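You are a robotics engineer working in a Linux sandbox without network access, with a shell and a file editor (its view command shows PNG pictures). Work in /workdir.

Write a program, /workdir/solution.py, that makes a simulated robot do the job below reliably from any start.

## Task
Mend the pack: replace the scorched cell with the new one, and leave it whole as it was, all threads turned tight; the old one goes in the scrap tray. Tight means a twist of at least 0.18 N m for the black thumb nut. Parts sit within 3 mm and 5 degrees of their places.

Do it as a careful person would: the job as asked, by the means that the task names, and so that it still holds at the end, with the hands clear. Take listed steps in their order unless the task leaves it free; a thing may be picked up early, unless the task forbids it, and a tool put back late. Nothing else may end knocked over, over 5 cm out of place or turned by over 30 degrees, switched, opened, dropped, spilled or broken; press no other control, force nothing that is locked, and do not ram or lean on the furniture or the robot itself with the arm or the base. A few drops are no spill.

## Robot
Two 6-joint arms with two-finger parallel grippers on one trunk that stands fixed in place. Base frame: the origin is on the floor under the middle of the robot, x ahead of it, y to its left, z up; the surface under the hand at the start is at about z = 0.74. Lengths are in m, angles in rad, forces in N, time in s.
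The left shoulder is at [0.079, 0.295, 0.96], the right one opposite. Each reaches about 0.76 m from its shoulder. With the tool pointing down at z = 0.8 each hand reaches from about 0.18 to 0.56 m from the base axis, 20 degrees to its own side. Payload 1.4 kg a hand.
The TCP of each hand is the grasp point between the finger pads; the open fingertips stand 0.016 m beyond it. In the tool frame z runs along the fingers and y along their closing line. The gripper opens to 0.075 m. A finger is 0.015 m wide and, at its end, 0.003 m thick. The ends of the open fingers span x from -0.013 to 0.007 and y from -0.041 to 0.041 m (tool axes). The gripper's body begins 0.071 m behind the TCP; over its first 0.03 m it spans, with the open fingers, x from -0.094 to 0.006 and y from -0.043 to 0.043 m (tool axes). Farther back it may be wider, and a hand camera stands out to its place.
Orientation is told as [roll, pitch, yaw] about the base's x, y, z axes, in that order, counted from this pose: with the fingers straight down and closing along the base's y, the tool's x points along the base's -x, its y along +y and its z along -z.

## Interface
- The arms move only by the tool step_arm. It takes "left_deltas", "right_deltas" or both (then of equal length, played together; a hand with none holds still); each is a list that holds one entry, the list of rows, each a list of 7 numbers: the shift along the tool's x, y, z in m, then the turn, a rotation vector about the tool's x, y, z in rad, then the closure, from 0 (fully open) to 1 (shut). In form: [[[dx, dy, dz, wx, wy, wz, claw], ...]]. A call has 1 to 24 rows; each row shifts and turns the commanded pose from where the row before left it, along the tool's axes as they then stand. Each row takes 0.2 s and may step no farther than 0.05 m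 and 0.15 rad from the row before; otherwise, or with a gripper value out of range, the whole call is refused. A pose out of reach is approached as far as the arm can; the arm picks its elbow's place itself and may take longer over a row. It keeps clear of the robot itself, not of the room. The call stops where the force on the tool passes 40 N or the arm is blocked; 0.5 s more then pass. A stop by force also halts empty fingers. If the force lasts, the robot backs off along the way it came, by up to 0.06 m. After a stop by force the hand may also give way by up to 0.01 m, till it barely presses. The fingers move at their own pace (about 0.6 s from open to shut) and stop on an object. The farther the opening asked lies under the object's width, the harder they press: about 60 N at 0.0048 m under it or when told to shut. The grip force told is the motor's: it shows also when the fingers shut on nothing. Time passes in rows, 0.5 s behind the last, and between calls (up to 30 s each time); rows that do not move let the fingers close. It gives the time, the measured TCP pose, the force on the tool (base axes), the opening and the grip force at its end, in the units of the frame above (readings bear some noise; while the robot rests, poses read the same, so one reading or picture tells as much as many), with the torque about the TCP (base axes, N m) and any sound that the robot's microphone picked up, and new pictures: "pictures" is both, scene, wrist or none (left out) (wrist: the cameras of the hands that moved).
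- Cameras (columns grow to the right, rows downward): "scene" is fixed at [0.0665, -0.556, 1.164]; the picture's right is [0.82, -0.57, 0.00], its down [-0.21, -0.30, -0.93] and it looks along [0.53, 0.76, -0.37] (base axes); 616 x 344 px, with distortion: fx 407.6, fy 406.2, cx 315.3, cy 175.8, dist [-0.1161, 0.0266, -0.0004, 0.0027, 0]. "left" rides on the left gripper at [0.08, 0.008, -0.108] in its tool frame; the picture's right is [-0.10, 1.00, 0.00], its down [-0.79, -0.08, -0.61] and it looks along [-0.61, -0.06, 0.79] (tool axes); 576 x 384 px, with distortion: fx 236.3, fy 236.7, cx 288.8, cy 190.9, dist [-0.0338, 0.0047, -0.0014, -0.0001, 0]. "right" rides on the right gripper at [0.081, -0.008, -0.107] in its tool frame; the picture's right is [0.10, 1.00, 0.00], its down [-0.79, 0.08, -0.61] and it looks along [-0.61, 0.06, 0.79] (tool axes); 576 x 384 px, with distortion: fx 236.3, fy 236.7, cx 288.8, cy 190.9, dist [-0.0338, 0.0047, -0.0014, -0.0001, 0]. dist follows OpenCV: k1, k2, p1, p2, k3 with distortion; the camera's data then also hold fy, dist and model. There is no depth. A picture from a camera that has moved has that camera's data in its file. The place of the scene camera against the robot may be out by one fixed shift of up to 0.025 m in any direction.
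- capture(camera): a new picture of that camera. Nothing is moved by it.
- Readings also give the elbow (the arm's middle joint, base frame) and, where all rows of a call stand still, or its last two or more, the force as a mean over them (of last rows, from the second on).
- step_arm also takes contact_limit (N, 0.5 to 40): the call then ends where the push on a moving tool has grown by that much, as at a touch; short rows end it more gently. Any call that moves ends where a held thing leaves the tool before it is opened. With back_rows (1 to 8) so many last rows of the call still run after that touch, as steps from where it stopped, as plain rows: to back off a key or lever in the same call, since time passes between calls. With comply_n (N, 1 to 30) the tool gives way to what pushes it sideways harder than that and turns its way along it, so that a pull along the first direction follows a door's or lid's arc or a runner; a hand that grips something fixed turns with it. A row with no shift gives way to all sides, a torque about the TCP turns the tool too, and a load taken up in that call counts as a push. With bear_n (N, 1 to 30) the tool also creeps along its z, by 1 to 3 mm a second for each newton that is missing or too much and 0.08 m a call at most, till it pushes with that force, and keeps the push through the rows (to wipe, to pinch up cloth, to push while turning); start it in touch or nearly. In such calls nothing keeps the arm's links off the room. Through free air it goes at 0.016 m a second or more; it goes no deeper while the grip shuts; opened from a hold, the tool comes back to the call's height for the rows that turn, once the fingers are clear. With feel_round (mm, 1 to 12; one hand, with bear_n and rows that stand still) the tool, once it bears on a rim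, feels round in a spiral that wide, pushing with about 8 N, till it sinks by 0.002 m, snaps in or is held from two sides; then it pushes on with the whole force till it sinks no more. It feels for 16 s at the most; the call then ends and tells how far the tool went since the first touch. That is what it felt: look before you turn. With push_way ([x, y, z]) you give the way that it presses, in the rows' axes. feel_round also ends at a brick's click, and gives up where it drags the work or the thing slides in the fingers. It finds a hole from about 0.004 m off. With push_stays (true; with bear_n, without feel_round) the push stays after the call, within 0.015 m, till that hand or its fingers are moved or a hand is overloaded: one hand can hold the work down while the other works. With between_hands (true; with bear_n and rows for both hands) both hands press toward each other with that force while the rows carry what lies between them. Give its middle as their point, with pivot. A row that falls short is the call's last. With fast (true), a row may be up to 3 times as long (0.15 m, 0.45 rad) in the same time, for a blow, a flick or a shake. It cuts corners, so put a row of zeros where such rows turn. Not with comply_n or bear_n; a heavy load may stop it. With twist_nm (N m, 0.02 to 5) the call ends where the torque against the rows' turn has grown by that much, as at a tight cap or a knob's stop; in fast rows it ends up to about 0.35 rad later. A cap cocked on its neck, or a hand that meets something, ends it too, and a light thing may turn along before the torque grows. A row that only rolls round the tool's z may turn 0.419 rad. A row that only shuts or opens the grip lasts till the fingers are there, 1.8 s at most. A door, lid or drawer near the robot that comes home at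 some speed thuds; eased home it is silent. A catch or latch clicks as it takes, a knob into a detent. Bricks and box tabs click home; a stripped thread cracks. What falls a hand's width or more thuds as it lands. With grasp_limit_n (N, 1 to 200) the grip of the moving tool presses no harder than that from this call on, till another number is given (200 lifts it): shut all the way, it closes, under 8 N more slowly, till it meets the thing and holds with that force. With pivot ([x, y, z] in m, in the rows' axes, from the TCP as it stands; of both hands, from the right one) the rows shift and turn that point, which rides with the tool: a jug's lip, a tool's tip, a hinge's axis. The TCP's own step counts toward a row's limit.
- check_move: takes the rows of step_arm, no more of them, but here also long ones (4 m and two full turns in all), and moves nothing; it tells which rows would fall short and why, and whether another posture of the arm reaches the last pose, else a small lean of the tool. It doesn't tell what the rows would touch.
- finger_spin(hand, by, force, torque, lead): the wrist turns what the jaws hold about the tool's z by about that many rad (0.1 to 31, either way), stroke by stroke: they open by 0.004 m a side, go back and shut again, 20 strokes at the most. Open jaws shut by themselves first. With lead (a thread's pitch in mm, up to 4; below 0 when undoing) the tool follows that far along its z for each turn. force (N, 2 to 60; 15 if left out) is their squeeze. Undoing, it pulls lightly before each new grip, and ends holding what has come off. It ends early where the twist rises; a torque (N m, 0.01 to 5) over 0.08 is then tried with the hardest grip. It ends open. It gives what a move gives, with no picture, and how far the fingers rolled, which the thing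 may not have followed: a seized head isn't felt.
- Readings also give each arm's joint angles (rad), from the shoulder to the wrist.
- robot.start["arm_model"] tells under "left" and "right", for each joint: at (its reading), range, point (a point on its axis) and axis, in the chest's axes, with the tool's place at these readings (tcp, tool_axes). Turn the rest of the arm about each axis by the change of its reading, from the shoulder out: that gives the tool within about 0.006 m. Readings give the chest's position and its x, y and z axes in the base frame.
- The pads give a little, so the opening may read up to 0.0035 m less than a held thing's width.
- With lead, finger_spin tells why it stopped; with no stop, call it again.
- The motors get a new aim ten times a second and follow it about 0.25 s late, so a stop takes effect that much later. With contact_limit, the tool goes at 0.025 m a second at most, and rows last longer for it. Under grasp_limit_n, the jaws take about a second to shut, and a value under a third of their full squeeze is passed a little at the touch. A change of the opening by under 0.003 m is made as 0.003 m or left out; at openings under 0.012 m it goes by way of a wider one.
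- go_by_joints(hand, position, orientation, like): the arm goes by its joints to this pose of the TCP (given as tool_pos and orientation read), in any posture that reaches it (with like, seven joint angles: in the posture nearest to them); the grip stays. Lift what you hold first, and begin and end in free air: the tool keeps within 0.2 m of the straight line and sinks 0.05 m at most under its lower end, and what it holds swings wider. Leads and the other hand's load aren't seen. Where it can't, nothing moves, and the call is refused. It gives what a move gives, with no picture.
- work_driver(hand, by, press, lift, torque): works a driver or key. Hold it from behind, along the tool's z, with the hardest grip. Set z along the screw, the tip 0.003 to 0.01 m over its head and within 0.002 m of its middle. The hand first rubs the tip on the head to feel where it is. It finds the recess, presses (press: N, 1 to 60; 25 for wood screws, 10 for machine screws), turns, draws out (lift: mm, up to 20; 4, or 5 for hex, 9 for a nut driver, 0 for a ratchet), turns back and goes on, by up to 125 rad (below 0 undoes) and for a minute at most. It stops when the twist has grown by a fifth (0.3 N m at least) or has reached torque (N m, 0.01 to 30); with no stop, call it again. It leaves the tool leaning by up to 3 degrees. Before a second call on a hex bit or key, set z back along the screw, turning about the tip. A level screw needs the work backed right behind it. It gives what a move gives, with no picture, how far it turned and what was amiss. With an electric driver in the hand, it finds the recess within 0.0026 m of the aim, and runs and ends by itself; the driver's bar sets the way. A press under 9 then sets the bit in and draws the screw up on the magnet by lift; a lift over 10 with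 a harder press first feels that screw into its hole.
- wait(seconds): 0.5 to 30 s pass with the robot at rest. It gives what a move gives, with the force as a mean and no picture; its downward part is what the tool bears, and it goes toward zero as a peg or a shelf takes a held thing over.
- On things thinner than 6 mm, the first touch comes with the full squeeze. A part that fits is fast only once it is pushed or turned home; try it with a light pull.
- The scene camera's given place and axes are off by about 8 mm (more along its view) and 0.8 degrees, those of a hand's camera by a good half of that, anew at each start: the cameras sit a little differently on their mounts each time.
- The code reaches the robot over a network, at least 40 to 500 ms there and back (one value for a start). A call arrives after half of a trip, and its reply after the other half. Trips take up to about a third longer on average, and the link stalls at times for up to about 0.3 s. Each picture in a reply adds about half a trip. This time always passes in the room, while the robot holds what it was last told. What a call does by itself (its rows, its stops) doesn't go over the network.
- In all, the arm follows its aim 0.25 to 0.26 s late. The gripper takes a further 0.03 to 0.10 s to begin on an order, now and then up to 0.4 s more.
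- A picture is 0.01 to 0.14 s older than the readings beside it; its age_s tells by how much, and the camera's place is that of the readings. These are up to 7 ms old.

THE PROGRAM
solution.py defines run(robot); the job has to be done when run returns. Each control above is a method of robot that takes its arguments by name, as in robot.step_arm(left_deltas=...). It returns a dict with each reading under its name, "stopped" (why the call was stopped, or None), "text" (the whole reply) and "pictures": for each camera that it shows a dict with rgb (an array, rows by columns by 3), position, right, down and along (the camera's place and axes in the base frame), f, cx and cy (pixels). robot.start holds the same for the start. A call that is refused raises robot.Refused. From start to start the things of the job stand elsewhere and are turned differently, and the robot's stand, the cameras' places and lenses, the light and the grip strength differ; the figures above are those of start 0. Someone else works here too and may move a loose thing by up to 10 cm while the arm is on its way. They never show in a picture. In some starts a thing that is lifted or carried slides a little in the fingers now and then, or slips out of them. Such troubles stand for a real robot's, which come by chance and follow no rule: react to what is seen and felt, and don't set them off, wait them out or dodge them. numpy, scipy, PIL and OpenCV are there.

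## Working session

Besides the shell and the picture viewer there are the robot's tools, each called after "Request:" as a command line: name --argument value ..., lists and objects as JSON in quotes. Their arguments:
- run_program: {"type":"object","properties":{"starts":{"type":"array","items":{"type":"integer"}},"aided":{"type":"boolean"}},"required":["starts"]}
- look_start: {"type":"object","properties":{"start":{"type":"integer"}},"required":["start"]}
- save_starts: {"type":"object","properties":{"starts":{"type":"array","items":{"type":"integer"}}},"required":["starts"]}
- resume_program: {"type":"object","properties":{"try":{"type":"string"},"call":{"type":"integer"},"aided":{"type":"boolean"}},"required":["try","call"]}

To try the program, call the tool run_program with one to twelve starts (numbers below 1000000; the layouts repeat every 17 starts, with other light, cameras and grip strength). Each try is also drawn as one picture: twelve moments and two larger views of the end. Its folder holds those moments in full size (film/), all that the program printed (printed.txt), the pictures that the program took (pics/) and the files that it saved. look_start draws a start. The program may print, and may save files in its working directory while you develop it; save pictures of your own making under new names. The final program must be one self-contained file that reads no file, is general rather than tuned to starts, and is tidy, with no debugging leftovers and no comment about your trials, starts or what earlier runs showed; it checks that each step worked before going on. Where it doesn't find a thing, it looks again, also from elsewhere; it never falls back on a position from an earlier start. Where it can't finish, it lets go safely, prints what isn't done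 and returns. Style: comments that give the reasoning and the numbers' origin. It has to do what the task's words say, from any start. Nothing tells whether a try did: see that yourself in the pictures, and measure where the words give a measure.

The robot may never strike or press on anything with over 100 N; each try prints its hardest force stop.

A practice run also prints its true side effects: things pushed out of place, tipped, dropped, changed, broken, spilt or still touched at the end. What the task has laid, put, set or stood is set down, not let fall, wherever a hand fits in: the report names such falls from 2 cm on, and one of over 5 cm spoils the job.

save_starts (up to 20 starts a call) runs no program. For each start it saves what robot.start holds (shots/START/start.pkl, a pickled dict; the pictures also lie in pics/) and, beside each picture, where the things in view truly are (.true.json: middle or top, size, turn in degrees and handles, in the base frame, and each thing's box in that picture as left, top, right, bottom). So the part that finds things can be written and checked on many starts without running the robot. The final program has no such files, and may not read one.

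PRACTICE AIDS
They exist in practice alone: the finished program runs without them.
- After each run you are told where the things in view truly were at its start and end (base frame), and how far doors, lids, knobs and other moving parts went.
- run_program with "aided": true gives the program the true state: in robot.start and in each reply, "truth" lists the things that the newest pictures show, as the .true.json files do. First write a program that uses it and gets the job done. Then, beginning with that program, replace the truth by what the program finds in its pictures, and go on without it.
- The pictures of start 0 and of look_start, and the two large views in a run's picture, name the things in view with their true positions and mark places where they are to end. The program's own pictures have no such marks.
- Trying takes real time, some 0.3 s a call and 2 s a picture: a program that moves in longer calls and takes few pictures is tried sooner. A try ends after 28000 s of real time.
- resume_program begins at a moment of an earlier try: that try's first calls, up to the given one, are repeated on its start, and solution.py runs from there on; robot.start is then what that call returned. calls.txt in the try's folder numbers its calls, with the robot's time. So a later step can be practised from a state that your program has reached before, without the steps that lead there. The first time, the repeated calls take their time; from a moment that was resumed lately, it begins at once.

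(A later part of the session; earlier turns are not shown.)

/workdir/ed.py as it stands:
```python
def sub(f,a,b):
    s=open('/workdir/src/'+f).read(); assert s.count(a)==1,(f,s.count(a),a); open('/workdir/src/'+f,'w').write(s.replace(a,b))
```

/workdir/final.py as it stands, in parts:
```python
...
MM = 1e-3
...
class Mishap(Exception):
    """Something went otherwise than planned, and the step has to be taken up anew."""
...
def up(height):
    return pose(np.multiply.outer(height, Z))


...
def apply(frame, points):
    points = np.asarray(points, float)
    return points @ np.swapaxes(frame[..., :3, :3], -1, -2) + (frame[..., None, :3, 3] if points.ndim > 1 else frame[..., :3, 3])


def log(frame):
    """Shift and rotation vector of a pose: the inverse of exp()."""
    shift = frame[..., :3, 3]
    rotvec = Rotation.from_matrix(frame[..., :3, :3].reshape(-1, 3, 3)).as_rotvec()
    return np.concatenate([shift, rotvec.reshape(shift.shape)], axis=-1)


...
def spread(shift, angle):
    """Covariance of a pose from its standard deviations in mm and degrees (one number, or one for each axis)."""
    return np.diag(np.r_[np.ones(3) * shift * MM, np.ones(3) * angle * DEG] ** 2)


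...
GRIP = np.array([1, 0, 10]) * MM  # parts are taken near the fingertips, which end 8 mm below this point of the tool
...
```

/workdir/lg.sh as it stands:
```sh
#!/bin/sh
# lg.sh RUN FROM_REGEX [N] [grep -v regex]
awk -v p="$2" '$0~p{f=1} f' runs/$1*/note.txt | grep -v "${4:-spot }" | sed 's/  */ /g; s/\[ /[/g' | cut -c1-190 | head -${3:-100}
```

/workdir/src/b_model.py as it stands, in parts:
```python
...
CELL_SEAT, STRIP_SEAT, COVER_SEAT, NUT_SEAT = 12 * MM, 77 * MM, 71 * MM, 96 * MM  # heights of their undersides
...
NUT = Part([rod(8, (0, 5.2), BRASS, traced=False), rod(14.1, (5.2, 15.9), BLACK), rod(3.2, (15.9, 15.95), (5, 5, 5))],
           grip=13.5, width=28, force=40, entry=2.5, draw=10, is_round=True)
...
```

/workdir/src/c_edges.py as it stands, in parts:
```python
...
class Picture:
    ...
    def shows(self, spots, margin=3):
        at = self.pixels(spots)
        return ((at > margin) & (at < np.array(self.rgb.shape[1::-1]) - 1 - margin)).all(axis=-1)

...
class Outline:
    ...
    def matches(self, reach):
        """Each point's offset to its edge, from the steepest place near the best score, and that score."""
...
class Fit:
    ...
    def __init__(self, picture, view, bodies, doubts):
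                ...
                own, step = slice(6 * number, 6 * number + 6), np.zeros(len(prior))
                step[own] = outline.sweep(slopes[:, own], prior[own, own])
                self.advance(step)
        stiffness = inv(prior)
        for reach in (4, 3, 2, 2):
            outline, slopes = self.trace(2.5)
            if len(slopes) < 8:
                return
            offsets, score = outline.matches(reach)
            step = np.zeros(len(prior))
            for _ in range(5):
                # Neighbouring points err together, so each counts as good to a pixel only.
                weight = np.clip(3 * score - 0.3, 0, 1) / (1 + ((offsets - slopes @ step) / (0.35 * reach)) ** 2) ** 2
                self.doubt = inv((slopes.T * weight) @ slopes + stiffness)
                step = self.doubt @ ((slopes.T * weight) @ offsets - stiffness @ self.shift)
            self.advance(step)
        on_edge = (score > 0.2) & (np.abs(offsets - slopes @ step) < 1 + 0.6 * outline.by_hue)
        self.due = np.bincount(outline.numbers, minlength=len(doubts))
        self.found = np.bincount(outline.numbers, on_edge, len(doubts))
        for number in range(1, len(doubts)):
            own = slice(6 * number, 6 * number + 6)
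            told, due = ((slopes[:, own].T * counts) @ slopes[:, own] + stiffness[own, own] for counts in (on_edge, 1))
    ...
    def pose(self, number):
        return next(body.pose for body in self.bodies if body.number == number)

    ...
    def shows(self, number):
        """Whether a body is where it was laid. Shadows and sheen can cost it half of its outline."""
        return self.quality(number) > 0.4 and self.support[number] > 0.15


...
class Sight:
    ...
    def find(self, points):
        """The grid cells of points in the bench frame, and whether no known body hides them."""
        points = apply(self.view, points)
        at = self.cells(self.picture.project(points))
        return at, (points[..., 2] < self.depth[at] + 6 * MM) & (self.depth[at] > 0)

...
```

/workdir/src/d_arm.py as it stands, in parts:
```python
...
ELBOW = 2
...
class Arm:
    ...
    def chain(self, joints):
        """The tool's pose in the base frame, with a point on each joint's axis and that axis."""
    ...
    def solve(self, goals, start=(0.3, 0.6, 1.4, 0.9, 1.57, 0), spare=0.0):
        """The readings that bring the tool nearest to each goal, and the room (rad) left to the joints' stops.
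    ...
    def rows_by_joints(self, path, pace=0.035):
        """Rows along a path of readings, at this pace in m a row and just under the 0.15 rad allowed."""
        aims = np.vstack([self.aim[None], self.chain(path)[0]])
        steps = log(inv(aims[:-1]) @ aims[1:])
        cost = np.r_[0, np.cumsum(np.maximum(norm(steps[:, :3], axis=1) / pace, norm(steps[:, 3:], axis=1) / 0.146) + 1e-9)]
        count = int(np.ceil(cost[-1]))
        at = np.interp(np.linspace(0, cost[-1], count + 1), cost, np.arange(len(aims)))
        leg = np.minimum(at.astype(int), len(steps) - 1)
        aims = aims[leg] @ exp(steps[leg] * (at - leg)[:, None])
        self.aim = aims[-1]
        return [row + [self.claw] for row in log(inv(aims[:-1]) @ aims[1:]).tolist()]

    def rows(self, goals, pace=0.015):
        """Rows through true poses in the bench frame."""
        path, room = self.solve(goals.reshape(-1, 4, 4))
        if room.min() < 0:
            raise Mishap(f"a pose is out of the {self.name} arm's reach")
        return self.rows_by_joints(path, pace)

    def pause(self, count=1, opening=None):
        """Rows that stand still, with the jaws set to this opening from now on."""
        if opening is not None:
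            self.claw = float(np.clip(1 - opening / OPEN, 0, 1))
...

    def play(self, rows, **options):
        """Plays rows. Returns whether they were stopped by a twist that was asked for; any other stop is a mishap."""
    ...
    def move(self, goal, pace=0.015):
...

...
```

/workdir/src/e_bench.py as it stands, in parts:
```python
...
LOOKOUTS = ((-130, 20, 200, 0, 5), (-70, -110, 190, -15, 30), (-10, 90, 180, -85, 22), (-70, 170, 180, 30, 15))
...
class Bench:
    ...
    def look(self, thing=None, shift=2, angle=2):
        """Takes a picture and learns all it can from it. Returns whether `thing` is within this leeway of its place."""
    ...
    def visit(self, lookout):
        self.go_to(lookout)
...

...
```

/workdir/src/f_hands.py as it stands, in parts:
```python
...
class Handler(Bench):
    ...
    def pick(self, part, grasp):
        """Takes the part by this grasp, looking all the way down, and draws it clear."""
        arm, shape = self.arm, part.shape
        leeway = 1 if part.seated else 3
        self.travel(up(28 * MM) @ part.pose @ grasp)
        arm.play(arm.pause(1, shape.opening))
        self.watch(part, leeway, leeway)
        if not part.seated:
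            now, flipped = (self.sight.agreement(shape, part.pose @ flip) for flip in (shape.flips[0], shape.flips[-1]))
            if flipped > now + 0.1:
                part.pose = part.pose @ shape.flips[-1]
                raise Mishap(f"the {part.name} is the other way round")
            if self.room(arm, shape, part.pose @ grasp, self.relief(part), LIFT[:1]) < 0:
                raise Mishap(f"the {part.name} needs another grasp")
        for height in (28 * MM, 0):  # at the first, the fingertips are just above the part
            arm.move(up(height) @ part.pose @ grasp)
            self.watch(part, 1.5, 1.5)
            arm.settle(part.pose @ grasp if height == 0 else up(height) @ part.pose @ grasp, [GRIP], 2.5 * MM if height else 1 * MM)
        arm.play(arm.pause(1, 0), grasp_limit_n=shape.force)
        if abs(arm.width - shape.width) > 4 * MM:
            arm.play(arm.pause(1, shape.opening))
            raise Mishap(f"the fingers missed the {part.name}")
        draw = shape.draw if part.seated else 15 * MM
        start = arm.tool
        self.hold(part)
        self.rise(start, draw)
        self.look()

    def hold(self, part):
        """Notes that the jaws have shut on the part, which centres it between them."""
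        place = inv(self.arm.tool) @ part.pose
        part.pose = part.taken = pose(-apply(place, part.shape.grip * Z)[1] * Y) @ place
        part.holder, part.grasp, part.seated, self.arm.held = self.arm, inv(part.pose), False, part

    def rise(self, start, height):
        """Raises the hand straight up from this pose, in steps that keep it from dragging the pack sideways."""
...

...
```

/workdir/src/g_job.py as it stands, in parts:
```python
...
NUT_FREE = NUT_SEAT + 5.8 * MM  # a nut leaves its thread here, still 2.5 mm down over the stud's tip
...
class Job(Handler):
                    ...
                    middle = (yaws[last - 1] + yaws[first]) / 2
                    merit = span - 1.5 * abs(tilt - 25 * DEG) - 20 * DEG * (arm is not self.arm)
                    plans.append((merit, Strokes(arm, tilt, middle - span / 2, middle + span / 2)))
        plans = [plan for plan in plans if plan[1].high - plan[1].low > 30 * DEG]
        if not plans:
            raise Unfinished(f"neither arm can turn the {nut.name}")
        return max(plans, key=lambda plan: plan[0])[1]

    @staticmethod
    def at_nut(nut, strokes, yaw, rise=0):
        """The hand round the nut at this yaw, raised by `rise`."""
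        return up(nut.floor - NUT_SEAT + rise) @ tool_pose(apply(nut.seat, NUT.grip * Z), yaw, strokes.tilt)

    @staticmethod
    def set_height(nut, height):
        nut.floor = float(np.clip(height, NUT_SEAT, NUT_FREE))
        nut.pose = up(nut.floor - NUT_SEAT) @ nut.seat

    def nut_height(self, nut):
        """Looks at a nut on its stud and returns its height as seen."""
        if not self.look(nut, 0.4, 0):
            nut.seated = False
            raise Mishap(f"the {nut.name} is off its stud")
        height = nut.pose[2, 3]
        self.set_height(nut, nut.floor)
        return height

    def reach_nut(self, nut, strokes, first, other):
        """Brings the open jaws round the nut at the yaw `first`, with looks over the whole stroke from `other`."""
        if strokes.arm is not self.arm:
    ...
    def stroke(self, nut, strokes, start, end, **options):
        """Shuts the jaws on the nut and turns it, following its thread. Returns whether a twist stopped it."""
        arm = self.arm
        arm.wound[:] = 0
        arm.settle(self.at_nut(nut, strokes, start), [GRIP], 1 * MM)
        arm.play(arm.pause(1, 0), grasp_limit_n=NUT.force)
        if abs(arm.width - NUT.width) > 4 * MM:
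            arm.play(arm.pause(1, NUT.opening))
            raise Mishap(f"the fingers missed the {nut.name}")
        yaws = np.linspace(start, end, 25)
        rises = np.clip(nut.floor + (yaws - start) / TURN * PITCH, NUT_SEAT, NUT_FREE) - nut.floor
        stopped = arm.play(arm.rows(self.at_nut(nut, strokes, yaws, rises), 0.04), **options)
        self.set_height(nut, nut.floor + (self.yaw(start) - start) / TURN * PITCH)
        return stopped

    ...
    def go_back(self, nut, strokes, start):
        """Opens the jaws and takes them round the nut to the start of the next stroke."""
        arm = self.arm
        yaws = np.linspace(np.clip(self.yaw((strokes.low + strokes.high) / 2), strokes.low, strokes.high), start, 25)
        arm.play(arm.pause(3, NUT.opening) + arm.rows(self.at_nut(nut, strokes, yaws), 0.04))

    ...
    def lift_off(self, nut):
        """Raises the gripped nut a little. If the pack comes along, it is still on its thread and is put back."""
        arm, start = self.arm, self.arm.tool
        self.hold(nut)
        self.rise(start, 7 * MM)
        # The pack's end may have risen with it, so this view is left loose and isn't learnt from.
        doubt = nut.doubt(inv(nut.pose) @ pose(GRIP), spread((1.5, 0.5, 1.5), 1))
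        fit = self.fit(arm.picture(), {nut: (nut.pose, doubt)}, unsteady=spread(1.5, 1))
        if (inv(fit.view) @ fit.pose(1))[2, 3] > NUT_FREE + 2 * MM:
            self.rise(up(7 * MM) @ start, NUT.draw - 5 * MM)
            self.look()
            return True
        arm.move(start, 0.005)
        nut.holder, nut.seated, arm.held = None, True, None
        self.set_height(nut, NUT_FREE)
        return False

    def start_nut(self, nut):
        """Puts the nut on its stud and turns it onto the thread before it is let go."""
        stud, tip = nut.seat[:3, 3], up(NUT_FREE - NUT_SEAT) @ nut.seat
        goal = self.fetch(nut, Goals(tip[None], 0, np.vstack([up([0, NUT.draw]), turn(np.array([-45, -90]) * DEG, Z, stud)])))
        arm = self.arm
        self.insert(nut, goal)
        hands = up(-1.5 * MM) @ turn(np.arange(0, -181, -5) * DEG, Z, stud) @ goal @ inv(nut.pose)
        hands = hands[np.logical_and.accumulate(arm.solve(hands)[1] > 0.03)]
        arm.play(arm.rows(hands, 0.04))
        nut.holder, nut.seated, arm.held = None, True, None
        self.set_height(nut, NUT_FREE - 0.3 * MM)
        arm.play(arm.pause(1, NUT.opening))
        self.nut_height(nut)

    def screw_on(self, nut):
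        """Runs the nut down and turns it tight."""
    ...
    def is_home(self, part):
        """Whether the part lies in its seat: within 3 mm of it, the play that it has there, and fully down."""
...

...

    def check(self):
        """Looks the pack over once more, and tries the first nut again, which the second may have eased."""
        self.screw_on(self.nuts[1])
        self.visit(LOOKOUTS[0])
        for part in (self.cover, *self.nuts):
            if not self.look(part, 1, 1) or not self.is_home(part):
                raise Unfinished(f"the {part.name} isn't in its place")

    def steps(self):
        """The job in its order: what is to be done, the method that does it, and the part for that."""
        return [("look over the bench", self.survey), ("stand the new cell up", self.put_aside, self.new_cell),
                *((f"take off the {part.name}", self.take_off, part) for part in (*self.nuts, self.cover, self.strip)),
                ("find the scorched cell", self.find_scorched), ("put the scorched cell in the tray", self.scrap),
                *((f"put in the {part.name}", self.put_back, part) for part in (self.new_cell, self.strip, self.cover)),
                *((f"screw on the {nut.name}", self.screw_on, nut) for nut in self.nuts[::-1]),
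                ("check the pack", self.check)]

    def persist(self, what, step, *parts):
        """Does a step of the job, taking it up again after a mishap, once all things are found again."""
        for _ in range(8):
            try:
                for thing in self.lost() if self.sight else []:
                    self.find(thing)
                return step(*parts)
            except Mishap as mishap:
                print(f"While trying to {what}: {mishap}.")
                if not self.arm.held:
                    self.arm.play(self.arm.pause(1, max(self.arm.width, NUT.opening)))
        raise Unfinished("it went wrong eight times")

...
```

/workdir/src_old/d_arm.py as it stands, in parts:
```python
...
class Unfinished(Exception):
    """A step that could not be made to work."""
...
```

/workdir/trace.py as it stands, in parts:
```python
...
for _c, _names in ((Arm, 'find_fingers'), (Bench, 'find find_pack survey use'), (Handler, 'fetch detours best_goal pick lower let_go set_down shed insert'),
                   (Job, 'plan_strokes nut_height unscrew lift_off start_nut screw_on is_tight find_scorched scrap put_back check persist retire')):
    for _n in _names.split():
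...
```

View /workdir/v/a.png

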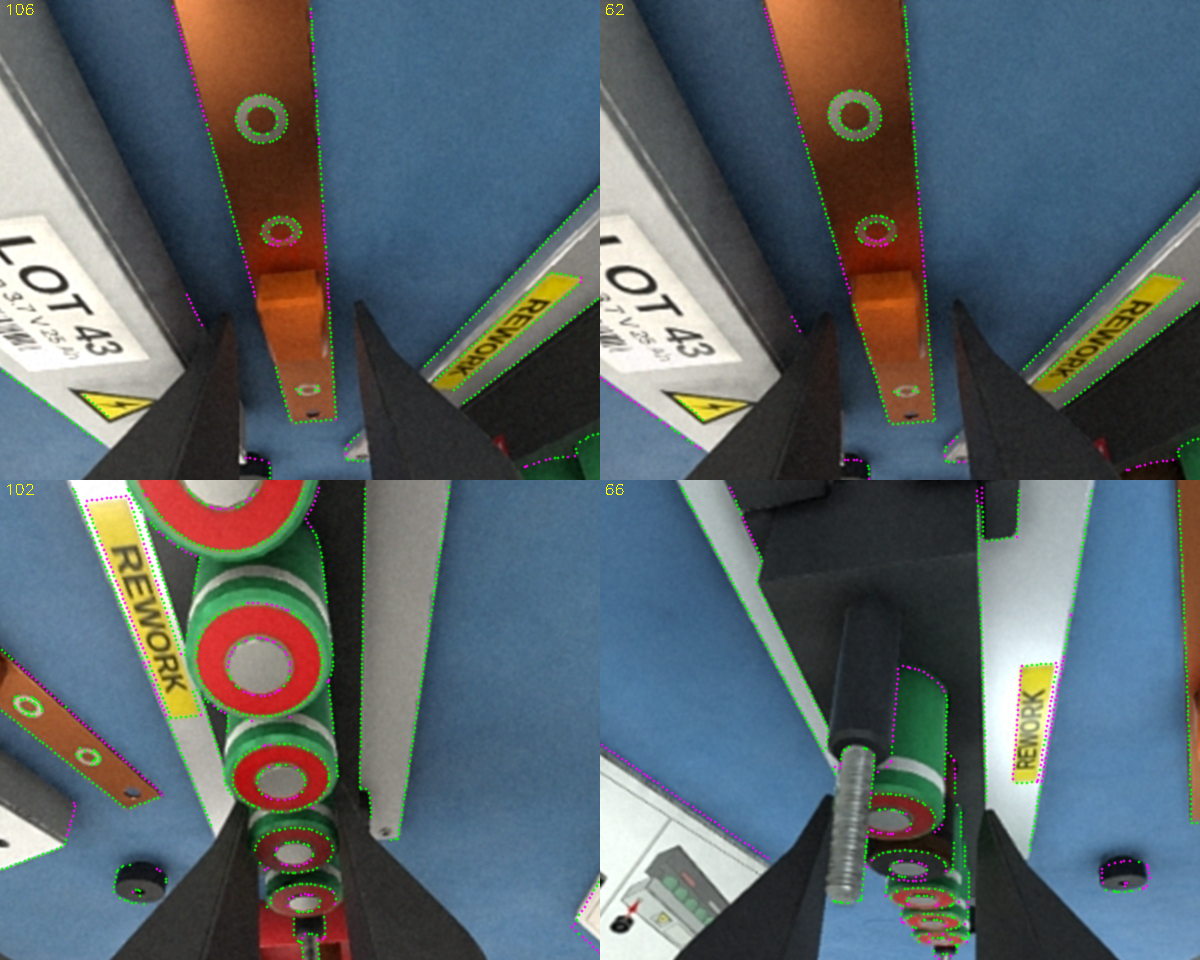

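```bash
cd /workdir && export OMP_NUM_THREADS=1 OPENBLAS_NUM_THREADS=1 && python3 - <<'E'
from ed import sub
sub('c_edges.py','''            offsets, score = outline.matches(reach)
            step = np.zeros(len(prior))
            for _ in range(5):
                # Neighbouring points err together, so each counts as good to a pixel only.
''','''            offsets, score = outline.matches(reach)
            # Neighbouring points err together, so each counts as good to a pixel only, and the shapes to 0.2 mm.
            grain = np.hypot(1, 0.2 * MM * picture.f / outline.points[:, 2])
            offsets, slopes, step = offsets / grain, slopes / grain[:, None], np.zeros(len(prior))
            for _ in range(5):
''')
sub('d_arm.py','''        """Rows along a path of readings, at this pace in m a row and just under the 0.15 rad allowed."""
        aims = np.vstack([self.aim[None], self.chain(path)[0]])
        steps = log(inv(aims[:-1]) @ aims[1:])
        cost = np.r_[0, np.cumsum(np.maximum(norm(steps[:, :3], axis=1) / pace, norm(steps[:, 3:], axis=1) / 0.146) + 1e-9)]
''','''        """Rows along a path of readings, at this pace in m a row and just under the 0.15 rad allowed.

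        The joints trail their aims unequally, which throws the hand off its path. So shoulder and elbow
        keep the pace too, as if on levers of 0.25 m.
        """
        aims = np.vstack([self.aim[None], self.chain(path)[0]])
        steps = log(inv(aims[:-1]) @ aims[1:])
        swings = 0.25 * np.abs(np.diff(path, axis=0, prepend=path[:1])[:, :ELBOW + 1]).max(1)
        cost = np.maximum(np.maximum(norm(steps[:, :3], axis=1), swings) / pace, norm(steps[:, 3:], axis=1) / 0.146)
        cost = np.r_[0, np.cumsum(cost + 1e-9)]
''')
sub('g_job.py','arm.rows(self.at_nut(nut, strokes, yaws, rises), 0.04), **options)','arm.rows(self.at_nut(nut, strokes, yaws, rises), 0.01), **options)')
sub('g_job.py','arm.rows(self.at_nut(nut, strokes, yaws), 0.04))','arm.rows(self.at_nut(nut, strokes, yaws)))')
sub('g_job.py','''        self.hold(nut)
        self.rise(start, 7 * MM)
        # The pack's end may have risen with it, so this view is left loose and isn't learnt from.
        doubt = nut.doubt(inv(nut.pose) @ pose(GRIP), spread((1.5, 0.5, 1.5), 1))
        fit = self.fit(arm.picture(), {nut: (nut.pose, doubt)}, unsteady=spread(1.5, 1))
        if (inv(fit.view) @ fit.pose(1))[2, 3] > NUT_FREE + 2 * MM:
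            self.rise(up(7 * MM) @ start, NUT.draw - 5 * MM)
            self.look()
            return True
        arm.move(start, 0.005)
        nut.holder, nut.seated, arm.held = None, True, None
        self.set_height(nut, NUT_FREE)
        return False
''','''        self.rise(start, 7 * MM)
        picture = arm.picture()
        self.hold(nut, start)
        # The pack's end may have risen with it, so this view is left loose and isn't learnt from.
        doubt = nut.doubt(inv(nut.pose) @ pose(GRIP), spread((1.5, 0.5, 1.5), 1))
        fit = self.fit(picture, {nut: (nut.pose, doubt)}, unsteady=spread(1.5, 1))
        if fit.shows(1) and (inv(fit.view) @ fit.pose(1))[2, 3] > NUT_FREE + 2 * MM:
            self.rise(up(7 * MM) @ start, NUT.draw - 5 * MM)
            self.look()
            return True
        self.on_stud(nut, NUT_FREE)
        arm.move(start, 0.005)
        return False
''')
sub('g_job.py','''        hands = hands[np.logical_and.accumulate(arm.solve(hands)[1] > 0.03)]
        arm.play(arm.rows(hands, 0.04))
        nut.holder, nut.seated, arm.held = None, True, None
        self.set_height(nut, NUT_FREE - 0.3 * MM)
        arm.play(arm.pause(1, NUT.opening))
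        self.nut_height(nut)
''','''        self.on_stud(nut, NUT_FREE - 0.3 * MM)
        hands = hands[np.logical_and.accumulate(arm.solve(hands)[1] > 0.05)]
        arm.play((arm.rows(hands, 0.008) if len(hands) else []) + arm.pause(2))
        arm.play(arm.pause(1, NUT.opening))
        self.nut_height(nut)
''')
sub('g_job.py','''    @staticmethod
    def set_height(nut, height):
        nut.floor = float(np.clip(height, NUT_SEAT, NUT_FREE))
        nut.pose = up(nut.floor - NUT_SEAT) @ nut.seat

    def nut_height(self, nut):
        """Looks at a nut on its stud and returns its height as seen."""
        if not self.look(nut, 0.4, 0):
            nut.seated = False
            raise Mishap(f"the {nut.name} is off its stud")
        height = nut.pose[2, 3]
        self.set_height(nut, nut.floor)
        return height
''','''    def on_stud(self, nut, height):
        """Notes that the nut is on its stud. There it may be on the thread, and is never just carried off."""
        nut.holder, nut.seated, self.arm.held = None, True, None
        nut.floor = float(np.clip(height, NUT_SEAT, NUT_FREE))
        nut.pose = up(nut.floor - NUT_SEAT) @ nut.seat

    def nut_height(self, nut):
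        """Looks at a nut on its stud and returns its height as seen."""
        if not self.look(nut, 0.4, 0):
            raise Mishap(f"the {nut.name} doesn't show on its stud")
        height = nut.pose[2, 3]
        self.on_stud(nut, nut.floor)
        return height
''')
s=open('src/g_job.py').read().replace('self.set_height(','self.on_stud('); open('src/g_job.py','w').write(s)
sub('g_job.py','''    def check(self):
        """Looks the pack over once more, and tries the first nut again, which the second may have eased."""
        self.screw_on(self.nuts[1])
        self.visit(LOOKOUTS[0])
        for part in (self.cover, *self.nuts):
            if not self.look(part, 1, 1) or not self.is_home(part):
                raise Unfinished(f"the {part.name} isn't in its place")

''','''    def recover(self, thing):
        """Finds a missing thing. Nothing can lie this near its seat but in it, or for a nut on its stud."""
        self.find(thing)
        off = None if thing.seat is None else thing.middle - apply(thing.seat, thing.shape.middle)
        thing.seated = off is not None and norm(off[:2]) < 8 * MM and abs(off[2]) < 7.5 * MM and thing.pose[2, 2] > 0.9
        if thing.seated and thing.shape is NUT:
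            self.on_stud(thing, thing.pose[2, 3])
        elif thing.seated:
            thing.pose, thing.floor = thing.seat, thing.seat[2, 3]

''')
sub('g_job.py','''                ("check the pack", self.check)]''','''                ("make sure that the first nut is still tight", self.screw_on, self.nuts[1])]''')
sub('g_job.py','''                    self.find(thing)
                return step''','''                    self.recover(thing)
                return step''')
sub('f_hands.py','''    def hold(self, part):
        """Notes that the jaws have shut on the part, which centres it between them."""
        place = inv(self.arm.tool) @ part.pose
''','''    def hold(self, part, hand):
        """Notes that the jaws, at this pose, have shut on the part, which centres it between them."""
        place = inv(hand) @ part.pose
''')
sub('f_hands.py','self.hold(part)\n','self.hold(part, start)\n')
E
sed -i "s/put_back check persist retire'/put_back recover persist retire'/" trace.py
sh mk.sh; python3 reg.py 022_start19 | cut -c1-200; python3 see.py 022_start21 124 130 131 k=2 w=640 h=480 cols=2 y=150
```

```text
runs/022_start19 landmarks 0.849 worst [69. 70. 70. 72. 73.]
   left nut 22:85/61 23:90/71 24:90/73 25:97/89 26:98/95 31:99/95
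   held left nut 28:97 29:81 30:100
   right nut 35:95/91 36:92/84 37:100/100 38:100/100 39:98/96 40:97/93 45:86/54
   held right nut 42:60** 43:98 44:93
   cover 46:97/93 47:96/90 48:98/92 52:100/100
   held cover 49:98 50:96 51:100
   contact strip 53:98/96 54:97/93 55:88/65 59:74/46
   held contact strip 56:70 57:94 58:84
   scorched cell 61:74/30 62:72/36 63:64/28 67:84/74 68:93/84
   held scorched cell 64:74 65:79 66:76
124 ['look', '_looked', 'insert'] False ['307/356 26/40 251/309 212/219', '307/356 28/41 251/309 212/219', '307/356 28/41 251/309 213/220']
130 ['look', '_looked', 'nut_height'] True ['52/75 53/55 69/69 178/179']
131 ['look', '_looked', 'nut_height'] True ['49/73 51/55 70/70 179/179']
```

Request:
run_program --starts '[22,33,24,25,27,31]' --aided true

```text
start 22: the program ran to its end; ended at 132 s after 38 calls; force stops 0; side effects: none; picture: runs/023_start22/film.png
truly, at the start (base frame, m): green cell middle [0.54, 0.26, 0.784], turned -90.0 degrees; green cell middle [0.54, 0.23, 0.784], turned -90.0 degrees; green cell middle [0.54, 0.2, 0.784], turned -90.0 degrees; new cell middle [0.635, 0.29, 0.753], turned -89.0 degrees; green cell middle [0.54, 0.14, 0.784], turned -90.0 degrees; pack cover middle [0.54, 0.2, 0.824], turned -90.0 degrees; black thumb nut middle [0.54, 0.287, 0.844], turned -90.0 degrees; black thumb nut middle [0.54, 0.113, 0.844], turned -90.0 degrees; scorched cell middle [0.54, 0.17, 0.784], turned -90.0 degrees; scrap top [0.54, -0.07, 0.744], turned -90.0 degrees; five-cell pack base middle [0.54, 0.2, 0.797], turned -90.0 degrees; scrap tray middle [0.54, -0.07, 0.757], turned -90.0 degrees
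truly, at the end (base frame, m): green cell middle [0.54, 0.26, 0.784], turned -90.0 degrees; green cell middle [0.54, 0.23, 0.784], turned -90.0 degrees; green cell middle [0.54, 0.2, 0.784], turned -90.0 degrees; new cell middle [0.635, 0.29, 0.753], turned -89.0 degrees; green cell middle [0.54, 0.14, 0.784], turned -90.0 degrees; pack cover middle [0.54, 0.2, 0.824], turned -90.0 degrees; black thumb nut middle [0.54, 0.287, 0.844], turned -90.0 degrees; black thumb nut middle [0.54, 0.113, 0.844], turned -90.0 degrees; scorched cell middle [0.54, 0.17, 0.784], turned -90.0 degrees; scrap top [0.54, -0.07, 0.744], turned -90.0 degrees
While trying to stand the new cell up: no grasp brings the new cell to its place.
While trying to stand the new cell up: no grasp brings the new cell to its place.
While trying to stand the new cell up: no grasp brings the new cell to its place.
While trying to stand the new cell up: no grasp brings the new cell to its place.
While trying to stand the new cell up: no grasp brings the new cell to its place.
While trying to stand the new cell up: no grasp brings the new cell to its place.
While trying to stand the new cell up: no grasp brings the new cell to its place.
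While trying to stand the new cell up: no grasp brings the new cell to its place.
Stopped, as it went wrong eight times. Not done: stand the new cell up; take off the left nut; take off the right nut; take off the cover; take off the contact strip; find the scorched cell; put the scorched cell in the tray; put in the new cell; put in the contact strip; put in the cover; screw on the right nut; screw on the left nut; make sure that the first nut is still tight.

start 33: the program ran to its end; ended at 1395 s after 735 calls; force stops 0; side effects: none; picture: runs/023_start33/film.png
truly, at the start (base frame, m): green cell middle [0.49, 0.31, 0.784], turned -90.0 degrees; green cell middle [0.49, 0.28, 0.784], turned -90.0 degrees; green cell middle [0.49, 0.25, 0.784], turned -90.0 degrees; new cell middle [0.421, 0.403, 0.753], turned 41.0 degrees; green cell middle [0.49, 0.19, 0.784], turned -90.0 degrees; pack cover middle [0.49, 0.25, 0.824], turned -90.0 degrees; black thumb nut middle [0.49, 0.337, 0.844], turned -90.0 degrees; black thumb nut middle [0.49, 0.163, 0.844], turned -90.0 degrees; scorched cell middle [0.49, 0.22, 0.784], turned -90.0 degrees; scrap top [0.49, -0.02, 0.744], turned -90.0 degrees; five-cell pack base middle [0.49, 0.25, 0.797], turned -90.0 degrees; scrap tray middle [0.49, -0.02, 0.757], turned -90.0 degrees; leaflet middle [0.725, 0.28, 0.873], turned -105.0 degrees
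truly, at the end (base frame, m): green cell middle [0.49, 0.31, 0.784], turned -90.0 degrees; green cell middle [0.49, 0.28, 0.784], turned -90.0 degrees; green cell middle [0.49, 0.25, 0.784], turned -90.0 degrees; new cell middle [0.49, 0.219, 0.784], turned -79.0 degrees; green cell middle [0.49, 0.19, 0.784], turned -90.0 degrees; pack cover middle [0.491, 0.25, 0.824], turned -90.0 degrees; black thumb nut middle [0.49, 0.337, 0.844], turned -140.0 degrees; black thumb nut middle [0.49, 0.163, 0.844], turned -113.0 degrees; scorched cell middle [0.49, -0.019, 0.776], turned -15.0 degrees; scrap top [0.49, -0.02, 0.744], turned -90.0 degrees; five-cell pack base middle [0.49, 0.25, 0.797], turned -90.0 degrees
The pack is mended.

start 24: the program ran to its end; ended at 438 s after 249 calls; force stops 0; side effects: none; picture: runs/023_start24/film.png
truly, at the start (base frame, m): green cell middle [0.41, 0.141, 0.784], turned -45.0 degrees; green cell middle [0.431, 0.12, 0.784], turned -45.0 degrees; new cell middle [0.368, 0.017, 0.772], turned -15.0 degrees; green cell middle [0.495, 0.057, 0.784], turned -45.0 degrees; pack cover middle [0.453, 0.099, 0.824], turned -45.0 degrees; black thumb nut middle [0.391, 0.161, 0.844], turned -45.0 degrees; black thumb nut middle [0.514, 0.037, 0.844], turned -45.0 degrees; scrap top [0.643, -0.092, 0.744], turned -45.0 degrees; five-cell pack base middle [0.453, 0.099, 0.797], turned -45.0 degrees; leaflet middle [0.563, 0.259, 0.873], turned -47.0 degrees; scrap tray middle [0.643, -0.092, 0.757], turned -45.0 degrees
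truly, at the end (base frame, m): green cell middle [0.431, 0.12, 0.784], turned -45.0 degrees; green cell middle [0.452, 0.099, 0.784], turned -45.0 degrees; new cell middle [0.368, 0.017, 0.772], turned -15.0 degrees; green cell middle [0.495, 0.057, 0.784], turned -45.0 degrees; pack cover middle [0.452, 0.099, 0.824], turned -45.0 degrees; black thumb nut middle [0.273, 0.131, 0.748], turned 13.0 degrees; black thumb nut middle [0.514, 0.038, 0.844], turned -45.0 degrees; scorched cell middle [0.474, 0.078, 0.784], turned -45.0 degrees; scrap top [0.643, -0.092, 0.744], turned -45.0 degrees; leaflet middle [0.563, 0.259, 0.873], turned -47.0 degrees
While trying to take off the left nut: something is in the way of the left nut.
While trying to take off the left nut: something is in the way of the left nut.
While trying to take off the left nut: something is in the way of the left nut.
While trying to take off the left nut: something is in the way of the left nut.
While trying to take off the left nut: something is in the way of the left nut.
While trying to take off the left nut: something is in the way of the left nut.
While trying to take off the left nut: something is in the way of the left nut.
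While trying to take off the left nut: something is in the way of the left nut.
Stopped, as it went wrong eight times. Not done: take off the left nut; take off the right nut; take off the cover; take off the contact strip; find the scorched cell; put the scorched cell in the tray; put in the new cell; put in the contact strip; put in the cover; screw on the right nut; screw on the left nut; make sure that the first nut is still tight.
While taking the hands away: the left nut isn't where it was.

start 25: the program ran to its end; ended at 1740 s after 935 calls; force stops 0; side effects: none; picture: runs/023_start25/film.png
truly, at the start (base frame, m): green cell middle [0.54, 0.16, 0.784], turned -90.0 degrees; green cell middle [0.54, 0.13, 0.784], turned -90.0 degrees; green cell middle [0.54, 0.1, 0.784], turned -90.0 degrees; new cell middle [0.446, 0.413, 0.772], turned 25.0 degrees; pack cover middle [0.54, 0.1, 0.824], turned -90.0 degrees; black thumb nut middle [0.54, 0.187, 0.844], turned -90.0 degrees; black thumb nut middle [0.54, 0.013, 0.844], turned -90.0 degrees; scrap top [0.54, -0.17, 0.744], turned -90.0 degrees; five-cell pack base middle [0.54, 0.1, 0.797], turned -90.0 degrees; scrap tray middle [0.54, -0.17, 0.757], turned -90.0 degrees
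truly, at the end (base frame, m): green cell middle [0.54, 0.16, 0.784], turned -90.0 degrees; green cell middle [0.54, 0.13, 0.784], turned -90.0 degrees; green cell middle [0.54, 0.1, 0.784], turned -90.0 degrees; new cell middle [0.54, 0.07, 0.784], turned -58.0 degrees; green cell middle [0.54, 0.04, 0.784], turned -90.0 degrees; pack cover middle [0.539, 0.101, 0.824], turned -90.0 degrees; black thumb nut middle [0.54, 0.187, 0.844], turned -140.0 degrees; black thumb nut middle [0.54, 0.013, 0.844], turned -92.0 degrees; scorched cell middle [0.54, -0.169, 0.776], turned 0.0 degrees; scrap top [0.54, -0.17, 0.744], turned -90.0 degrees
While trying to put the scorched cell in the tray: the scrap tray isn't where it was.
While trying to screw on the left nut: the left nut doesn't show on its stud.
The pack is mended.

start 27: the program ran to its end; ended at 2163 s after 953 calls; force stops 0; side effects: none; picture: runs/023_start27/film.png
truly, at the start (base frame, m): green cell middle [0.54, 0.1, 0.784], turned -90.0 degrees; new cell middle [0.631, 0.05, 0.772], turned 80.0 degrees; green cell middle [0.54, 0.04, 0.784], turned -90.0 degrees; pack cover middle [0.54, 0.1, 0.824], turned -90.0 degrees; black thumb nut middle [0.54, 0.187, 0.844], turned -90.0 degrees; black thumb nut middle [0.54, 0.013, 0.844], turned -90.0 degrees; scorched cell middle [0.54, 0.07, 0.784], turned -90.0 degrees; scrap top [0.54, -0.17, 0.744], turned -90.0 degrees; scrap tray middle [0.54, -0.17, 0.757], turned -90.0 degrees; five-cell pack base middle [0.54, 0.1, 0.797], turned -90.0 degrees
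truly, at the end (base frame, m): green cell middle [0.541, 0.161, 0.785], turned -90.0 degrees; green cell middle [0.541, 0.131, 0.785], turned -90.0 degrees; green cell middle [0.541, 0.1, 0.785], turned -90.0 degrees; new cell middle [0.54, 0.07, 0.785], turned -3.0 degrees; green cell middle [0.54, 0.04, 0.785], turned -90.0 degrees; pack cover middle [0.54, 0.101, 0.824], turned -90.0 degrees; black thumb nut middle [0.54, 0.187, 0.844], turned -124.0 degrees; black thumb nut middle [0.54, 0.013, 0.844], turned -93.0 degrees; scorched cell middle [0.521, -0.169, 0.776], turned -44.0 degrees; scrap top [0.54, -0.17, 0.744], turned -90.0 degrees
While trying to put the scorched cell in the tray: the scorched cell isn't where it was.
While trying to put in the new cell: the scrap tray isn't where it was.
While trying to put in the new cell: the new cell isn't where it was.
The pack is mended.

start 31: the program ran to its end; ended at 1344 s after 717 calls; force stops 0; side effects: none; picture: runs/023_start31/film.png
truly, at the start (base frame, m): green cell middle [0.49, 0.21, 0.784], turned -90.0 degrees; green cell middle [0.49, 0.18, 0.784], turned -90.0 degrees; green cell middle [0.49, 0.15, 0.784], turned -90.0 degrees; new cell middle [0.376, 0.204, 0.772], turned 57.0 degrees; green cell middle [0.49, 0.09, 0.784], turned -90.0 degrees; pack cover middle [0.49, 0.15, 0.824], turned -90.0 degrees; black thumb nut middle [0.49, 0.237, 0.844], turned -90.0 degrees; black thumb nut middle [0.49, 0.063, 0.844], turned -90.0 degrees; scorched cell middle [0.49, 0.12, 0.784], turned -90.0 degrees; scrap top [0.49, -0.12, 0.744], turned -90.0 degrees; five-cell pack base middle [0.49, 0.15, 0.797], turned -90.0 degrees; scrap tray middle [0.49, -0.12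, 0.757], turned -90.0 degrees; leaflet middle [0.762, 0.197, 0.873], turned -99.0 degrees
truly, at the end (base frame, m): 
While trying to put in the contact strip: the contact strip slipped out of the fingers.
While trying to put in the contact strip: the left nut isn't where it was.
While trying to screw on the right nut: the right nut doesn't show on its stud.
While trying to screw on the right nut: the right nut slipped out of the fingers.
While trying to screw on the left nut: no grasp brings the left nut to its place.
While trying to screw on the left nut: no grasp brings the left nut to its place.
While trying to screw on the left nut: no grasp brings the left nut to its place.
While trying to screw on the left nut: no grasp brings the left nut to its place.
While trying to screw on the left nut: no grasp brings the left nut to its place.
While trying to screw on the left nut: no grasp brings the left nut to its place.
While trying to screw on the left nut: no grasp brings the left nut to its place.
While trying to screw on the left nut: no grasp brings the left nut to its place.
Stopped, as it went wrong eight times. Not done: screw on the left nut; make sure that the first nut is still tight.
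```

```bash
cd /workdir && ./lg.sh 023_start24 'set_down.left nut' 26 'best_goal\|-> \[\| fit '; echo; ./lg.sh 023_start31 'persist.put in the contact' 2000 'best_goal\|-> \[\| fit \| \. \|lower\|-> \|nut_height' | head -70 | cut -c1-170
```

```text
 274.1 c90 set_down(left nut, [-100.0 150.0 0.0 | 0.0 0.0 -30.0])
 276.8 c91 . l 7 <-100.4 149.5 90.2 yaw -5 tilt 24 roll 0> lag [0.6 -0.4 -0.1] w 26.8 F [-0.3 0.4 -0.6] Tz -0.01
 277.6 c92 look#24 left <-100.2 151.2 89.8 yaw -5 tilt 24 roll 0> HELD [-99.8 151.2 76.8 | 0.3 0.3 -29.8] slid [0.2 0.1 0.5 | 0.2 -0.5 -0.0]
 279.5 c93 . l 4 <-101.5 150.4 45.2 yaw -5 tilt 24 roll 0> lag [-1.3 -0.2 2.1] w 26.8 F [0.2 -0.1 1.1] Tz -0.03
 280.3 c94 look#25 left <-101.2 152.1 45.0 yaw -5 tilt 24 roll 0> HELD [-100.8 152.1 31.8 | 0.2 0.3 -30.0] slid [0.2 0.0 0.5 | 0.2 -0.4 -0.0]
 281.6 c95 TEXT ["left hand out of reach, approached as far as the arm can: row 1 (row 1: the arm would meet the robot's body; short by 0.01 m and 0.0 rad)"]
 281.6 c95 . l 2 <-101.3 152.1 44.9 yaw -5 tilt 24 roll 0> lag [-1.9 0.7 21.9] w 26.8 F [0.1 0.9 1. ] Tz -0.04
 281.6 c95 lower([-100.0 150.0 0.0 | 0.0 0.0 -30.0], array(11,))
 282.4 c96 TEXT ["left hand out of reach, approached as far as the arm can: row 1 (row 1: the arm would meet the robot's body; short by 0.003 m and 0.0 rad)"]
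 282.4 c96 . l 1 <-101.2 152.2 44.9 yaw -5 tilt 24 roll 0> lag [-1.9 0.8 26. ] w 26.8 F [-0.8 0.7 1.8] Tz 0.02
 283.2 c97 TEXT ["left hand out of reach, approached as far as the arm can: row 1 (row 1: the arm would meet the robot's body; short by 0.004 m and 0.0 rad)"]
 283.2 c97 . l 1 <-101.2 152.2 44.9 yaw -5 tilt 24 roll 0> lag [-1.9 0.7 29. ] w 26.8 F [-0.2 -0.6 1.8] Tz -0.01
 284.1 c98 . l 1 <-101.2 152.2 44.9 yaw -5 tilt 24 roll 0> lag [-1.8 0.7 30.5] w 26.8 F [0.4 0. 0.5] Tz 0.0
 284.9 c99 . l 1 <-101.3 152.2 44.8 yaw -5 tilt 24 roll 0> lag [-1.9 0.7 31.9] w 26.8 F [-0.3 1.7 0.9] Tz -0.04
 285.8 c100 . l 1 <-101.3 152.2 44.8 yaw -5 tilt 24 roll 0> lag [-1.9 0.7 33.4] w 26.8 F [1. 0.2 1.8] Tz 0.04
 286.6 c101 . l 1 <-101.2 152.3 44.8 yaw -5 tilt 24 roll 0> lag [-1.9 0.8 35. ] w 26.8 F [0.1 0.5 1.4] Tz 0.01
 287.4 c102 . l 1 <-101.2 152.3 44.8 yaw -5 tilt 24 roll 0> lag [-1.8 0.8 36.5] w 26.8 F [-1.2 -0.1 0.4] Tz -0.04
 288.3 c103 . l 1 <-101.2 152.2 44.8 yaw -5 tilt 24 roll 0> lag [-1.8 0.7 38. ] w 26.8 F [-0.3 0.3 1.3] Tz -0.01
 289.1 c104 . l 1 <-101.2 152.3 44.7 yaw -5 tilt 24 roll 0> lag [-1.9 0.7 39.4] w 26.8 F [-0.4 0. 0.2] Tz 0.0
 290.0 c105 . l 1 <-101.2 152.3 44.7 yaw -5 tilt 24 roll 0> lag [-1.9 0.7 40.9] w 26.8 F [0.5 -0.3 0.8] Tz -0.02
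 290.8 c106 . l 1 <-101.2 152.3 44.7 yaw -5 tilt 24 roll 0> lag [-1.9 0.7 42.4] w 26.8 F [-0.6 1.4 1.3] Tz -0.01
 290.8 c106 -> True
 290.8 c106 !! set_down: Mishap something is in the way of the left nut
 290.8 c106 fetch(left nut, Goals(20))
 290.8 c106 set_down(left nut, [-100.0 150.0 0.0 | 0.0 0.0 -30.0])
 293.0 c107 . l 7 <-99.7 151.8 132.8 yaw -5 tilt 24 roll -0> lag [-0.7 1.7 42.8] w 26.8 F [-2.6 3. -0.8] Tz 0.05

 807.2 c419 persist(put in the contact strip, outer, contact strip)
 807.2 c419 put_back(contact strip)
 807.2 c419 fetch(contact strip, Goals(1))
 807.2 c419 pick(contact strip, <0.0 0.0 14.0 yaw -90 tilt 25 roll 0>)
 812.9 c422 look#75 left <-179.0 190.4 81.8 yaw -70 tilt 25 roll 0> contact strip True [-176.4 191.4 -0.3 | -0.1 -0.1 20.0]
 815.4 c424 look#76 left <-175.8 191.2 42.6 yaw -70 tilt 25 roll 0> contact strip True [-175.9 191.4 -0.1 | 0.0 -0.1 20.0]
 817.7 c426 look#77 left <-174.8 190.9 15.1 yaw -70 tilt 25 roll 0> contact strip True [-175.9 191.0 -0.2 | -0.0 -0.7 20.0]
 824.3 c431 look#78 left <-174.4 189.9 28.1 yaw -70 tilt 25 roll 1> HELD [-174.8 191.5 7.9 | 0.2 -1.8 19.4] slid [0.0 -0.0 0.0 | -0.0 0.0 -0.0]
 824.3 c431 insert(contact strip, [0.0 0.0 77.0 | 0.0 0.0 0.0])
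 828.0 c432 STOP stopped in row 11 (left hand): the held thing left the tool; the commanded pose is now the measured one
 828.0 c432 !! insert: Mishap the contact strip slipped out of the fingers
 828.0 c432 !! put_back: Mishap the contact strip slipped out of the fingers
 829.1 c433 recover(contact strip)
 829.1 c433 find(contact strip)
 830.8 c435 look#79 left <-75.4 99.3 116.1 yaw -82 tilt 26 roll 0>
 830.8 c435 spot contact strip 0.28 cpu 1.1
 830.8 c435 use(left)
 835.7 c438 look#80 left <-11.2 91.4 178.8 yaw -85 tilt 22 roll -0>
 835.7 c438 spot contact strip 0.28 cpu 1.1
 835.7 c438 use(left)
 841.6 c440 look#81 left <-71.1 167.3 181.2 yaw 29 tilt 15 roll 0>
 841.6 c440 spot contact strip 0.28 cpu 0.9
 841.6 c440 use(left)
 845.5 c442 look#82 left <-126.8 22.7 199.8 yaw 1 tilt 6 roll 1>
 845.5 c442 spot contact strip 0.68 [-161.8 133.1 -0.0 | 0.1 -0.5 5.9] cpu 0.9
 845.5 c442 put_back(contact strip)
 845.5 c442 fetch(contact strip, Goals(1))
 845.5 c442 pick(contact strip, <0.0 0.0 14.0 yaw -90 tilt 25 roll 0>)
 853.7 c445 look#83 left <-163.1 133.6 85.3 yaw -84 tilt 25 roll 0> contact strip True [-161.5 132.6 -0.6 | -0.0 -0.1 5.8]
 853.7 c445 spot left nut 0.28 cpu 1.6
 853.7 c445 !! pick: Mishap the left nut isn't where it was
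 853.7 c445 !! fetch: Mishap the left nut isn't where it was
 853.7 c445 !! put_back: Mishap the left nut isn't where it was
 856.6 c446 recover(left nut)
 856.6 c446 find(left nut)
 858.4 c448 look#84 left <-162.3 133.7 85.3 yaw -84 tilt 25 roll 0>
 858.4 c448 spot left nut 0.28 cpu 1.6
 858.4 c448 use(left)
 865.8 c451 look#85 left <-68.2 169.5 181.7 yaw 29 tilt 15 roll -0>
 865.8 c451 spot left nut 0.53 [23.0 177.8 16.1 | -177.5 -29.9 -0.1] cpu 0.9
 865.8 c451 put_back(contact strip)
 865.8 c451 fetch(contact strip, Goals(1))
 865.8 c451 pick(contact strip, <0.0 0.0 14.0 yaw -90 tilt 25 roll 0>)
 874.7 c454 look#86 left <-163.2 131.2 84.7 yaw -84 tilt 24 roll 0> contact strip True [-161.7 132.6 -0.6 | -0.0 -0.1 5.8]
 877.5 c456 look#87 left <-162.5 131.9 42.7 yaw -84 tilt 25 roll 0> contact strip True [-161.9 133.1 -0.3 | 0.0 -0.2 5.8]
 879.8 c458 look#88 left <-161.4 134.1 15.4 yaw -84 tilt 25 roll 0> contact strip True [-161.9 133.3 0.1 | 0.1 -0.5 5.8]
 888.6 c464 look#89 left <-161.0 132.0 26.8 yaw -84 tilt 25 roll 1> HELD [-160.7 132.0 13.8 | -0.1 -1.1 5.7] slid [0.2 -1.2 0.0 | -0.3 -0.6 -0.1]
 888.6 c464 insert(contact strip, [0.0 0.0 77.0 | 0.0 0.0 0.0])
 893.5 c466 look#90 left <-43.8 0.6 121.8 yaw -90 tilt 25 roll -0> HELD [-43.9 0.8 108.9 | 0.1 0.4 -0.2] slid [0.0 -1.0 0.2 | -0.1 -0.1 -0.1]
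 896.1 c468 look#91 left <0.5 0.1 129.4 yaw -89 tilt 25 roll -0> HELD [0.7 0.6 116.9 | 0.3 -0.2 0.3] slid [0.3 -0.6 0.5 | 0.2 -0.3 -0.0]
 898.4 c470 look#92 left <-1.0 0.9 122.3 yaw -90 tilt 25 roll -1> HELD [-0.8 1.6 109.8 | 0.4 0.3 -0.0] slid [0.3 -0.5 0.6 | 0.3 -0.3 -0.0]
 921.0 c494 look#93 left <0.7 -0.4 89.7 yaw -90 tilt 25 roll 0> HELD [0.9 -0.3 77.0 | 0.0 -0.4 0.0] slid [0.2 -1.0 0.3 | 0.2 -0.5 -0.2]
 921.0 c494 let_go(0.0770)
 923.4 c496 look#94 left <0.2 -0.2 86.7 yaw -90 tilt 26 roll 0> contact strip True [0.6 -0.5 77.1 | -0.1 -0.4 -0.1]
 923.4 c496 persist(put in the cover, outer, cover)
 923.4 c496 put_back(cover)
 923.4 c496 fetch(cover, Goals(1))
 923.4 c496 pick(cover, <0.0 0.0 13.0 yaw -90 tilt 25 roll 0>)
 928.4 c499 look#95 left <-189.8 -43.0 87.3 yaw -90 tilt 25 roll -0> cover True [-190.4 -40.5 -0.4 | 0.3 -0.1 0.8]
 931.0 c501 look#96 left <-188.7 -41.2 41.6 yaw -89 tilt 25 roll 0> cover True [-190.4 -40.1 -0.6 | 0.0 -0.1 0.8]
 933.4 c503 look#97 left <-189.1 -41.0 10.9 yaw -89 tilt 25 roll 0> cover True [-190.5 -40.4 -0.6 | -0.0 -0.1 0.8]
 940.7 c509 look#98 left <-192.4 -38.7 27.1 yaw -89 tilt 25 roll 0> HELD [-192.5 -39.5 14.7 | -0.2 0.0 0.6] slid [-0.1 -0.0 0.5 | -0.1 0.1 -0.1]
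 940.7 c509 insert(cover, [0.0 0.0 71.0 | 0.0 0.0 0.0])
 944.9 c511 look#99 left <-44.6 6.3 121.6 yaw -89 tilt 25 roll 0> HELD [-44.6 5.6 109.2 | 0.1 -0.2 0.7] slid [-0.1 -0.0 0.5 | -0.1 0.0 -0.1]
 947.5 c513 look#100 left <-0.5 4.2 130.8 yaw -89 tilt 25 roll -0> HELD [-0.6 3.5 118.3 | 0.1 0.1 0.4] slid [-0.1 -0.0 0.5 | -0.0 0.0 -0.1]
 950.1 c515 look#101 left <-0.3 2.5 118.9 yaw -90 tilt 25 roll 0> HELD [-0.4 1.8 106.4 | 0.1 0.0 0.1] slid [-0.1 -0.1 0.5 | -0.0 0.0 -0.1]
 970.1 c537 look#102 left <-0.0 0.6 82.7 yaw -90 tilt 25 roll 0> HELD [-0.1 -0.2 70.2 | -0.2 -0.3 0.2] slid [-0.1 -0.0 0.4 | -0.1 0.0 0.0]
 970.1 c537 let_go(0.0710)
 972.5 c539 look#103 left <0.3 1.6 82.5 yaw -90 tilt 25 roll 0> cover True [0.1 0.0 70.5 | -0.1 -0.1 0.2]
 972.5 c539 persist(screw on the right nut, outer, right nut)
```

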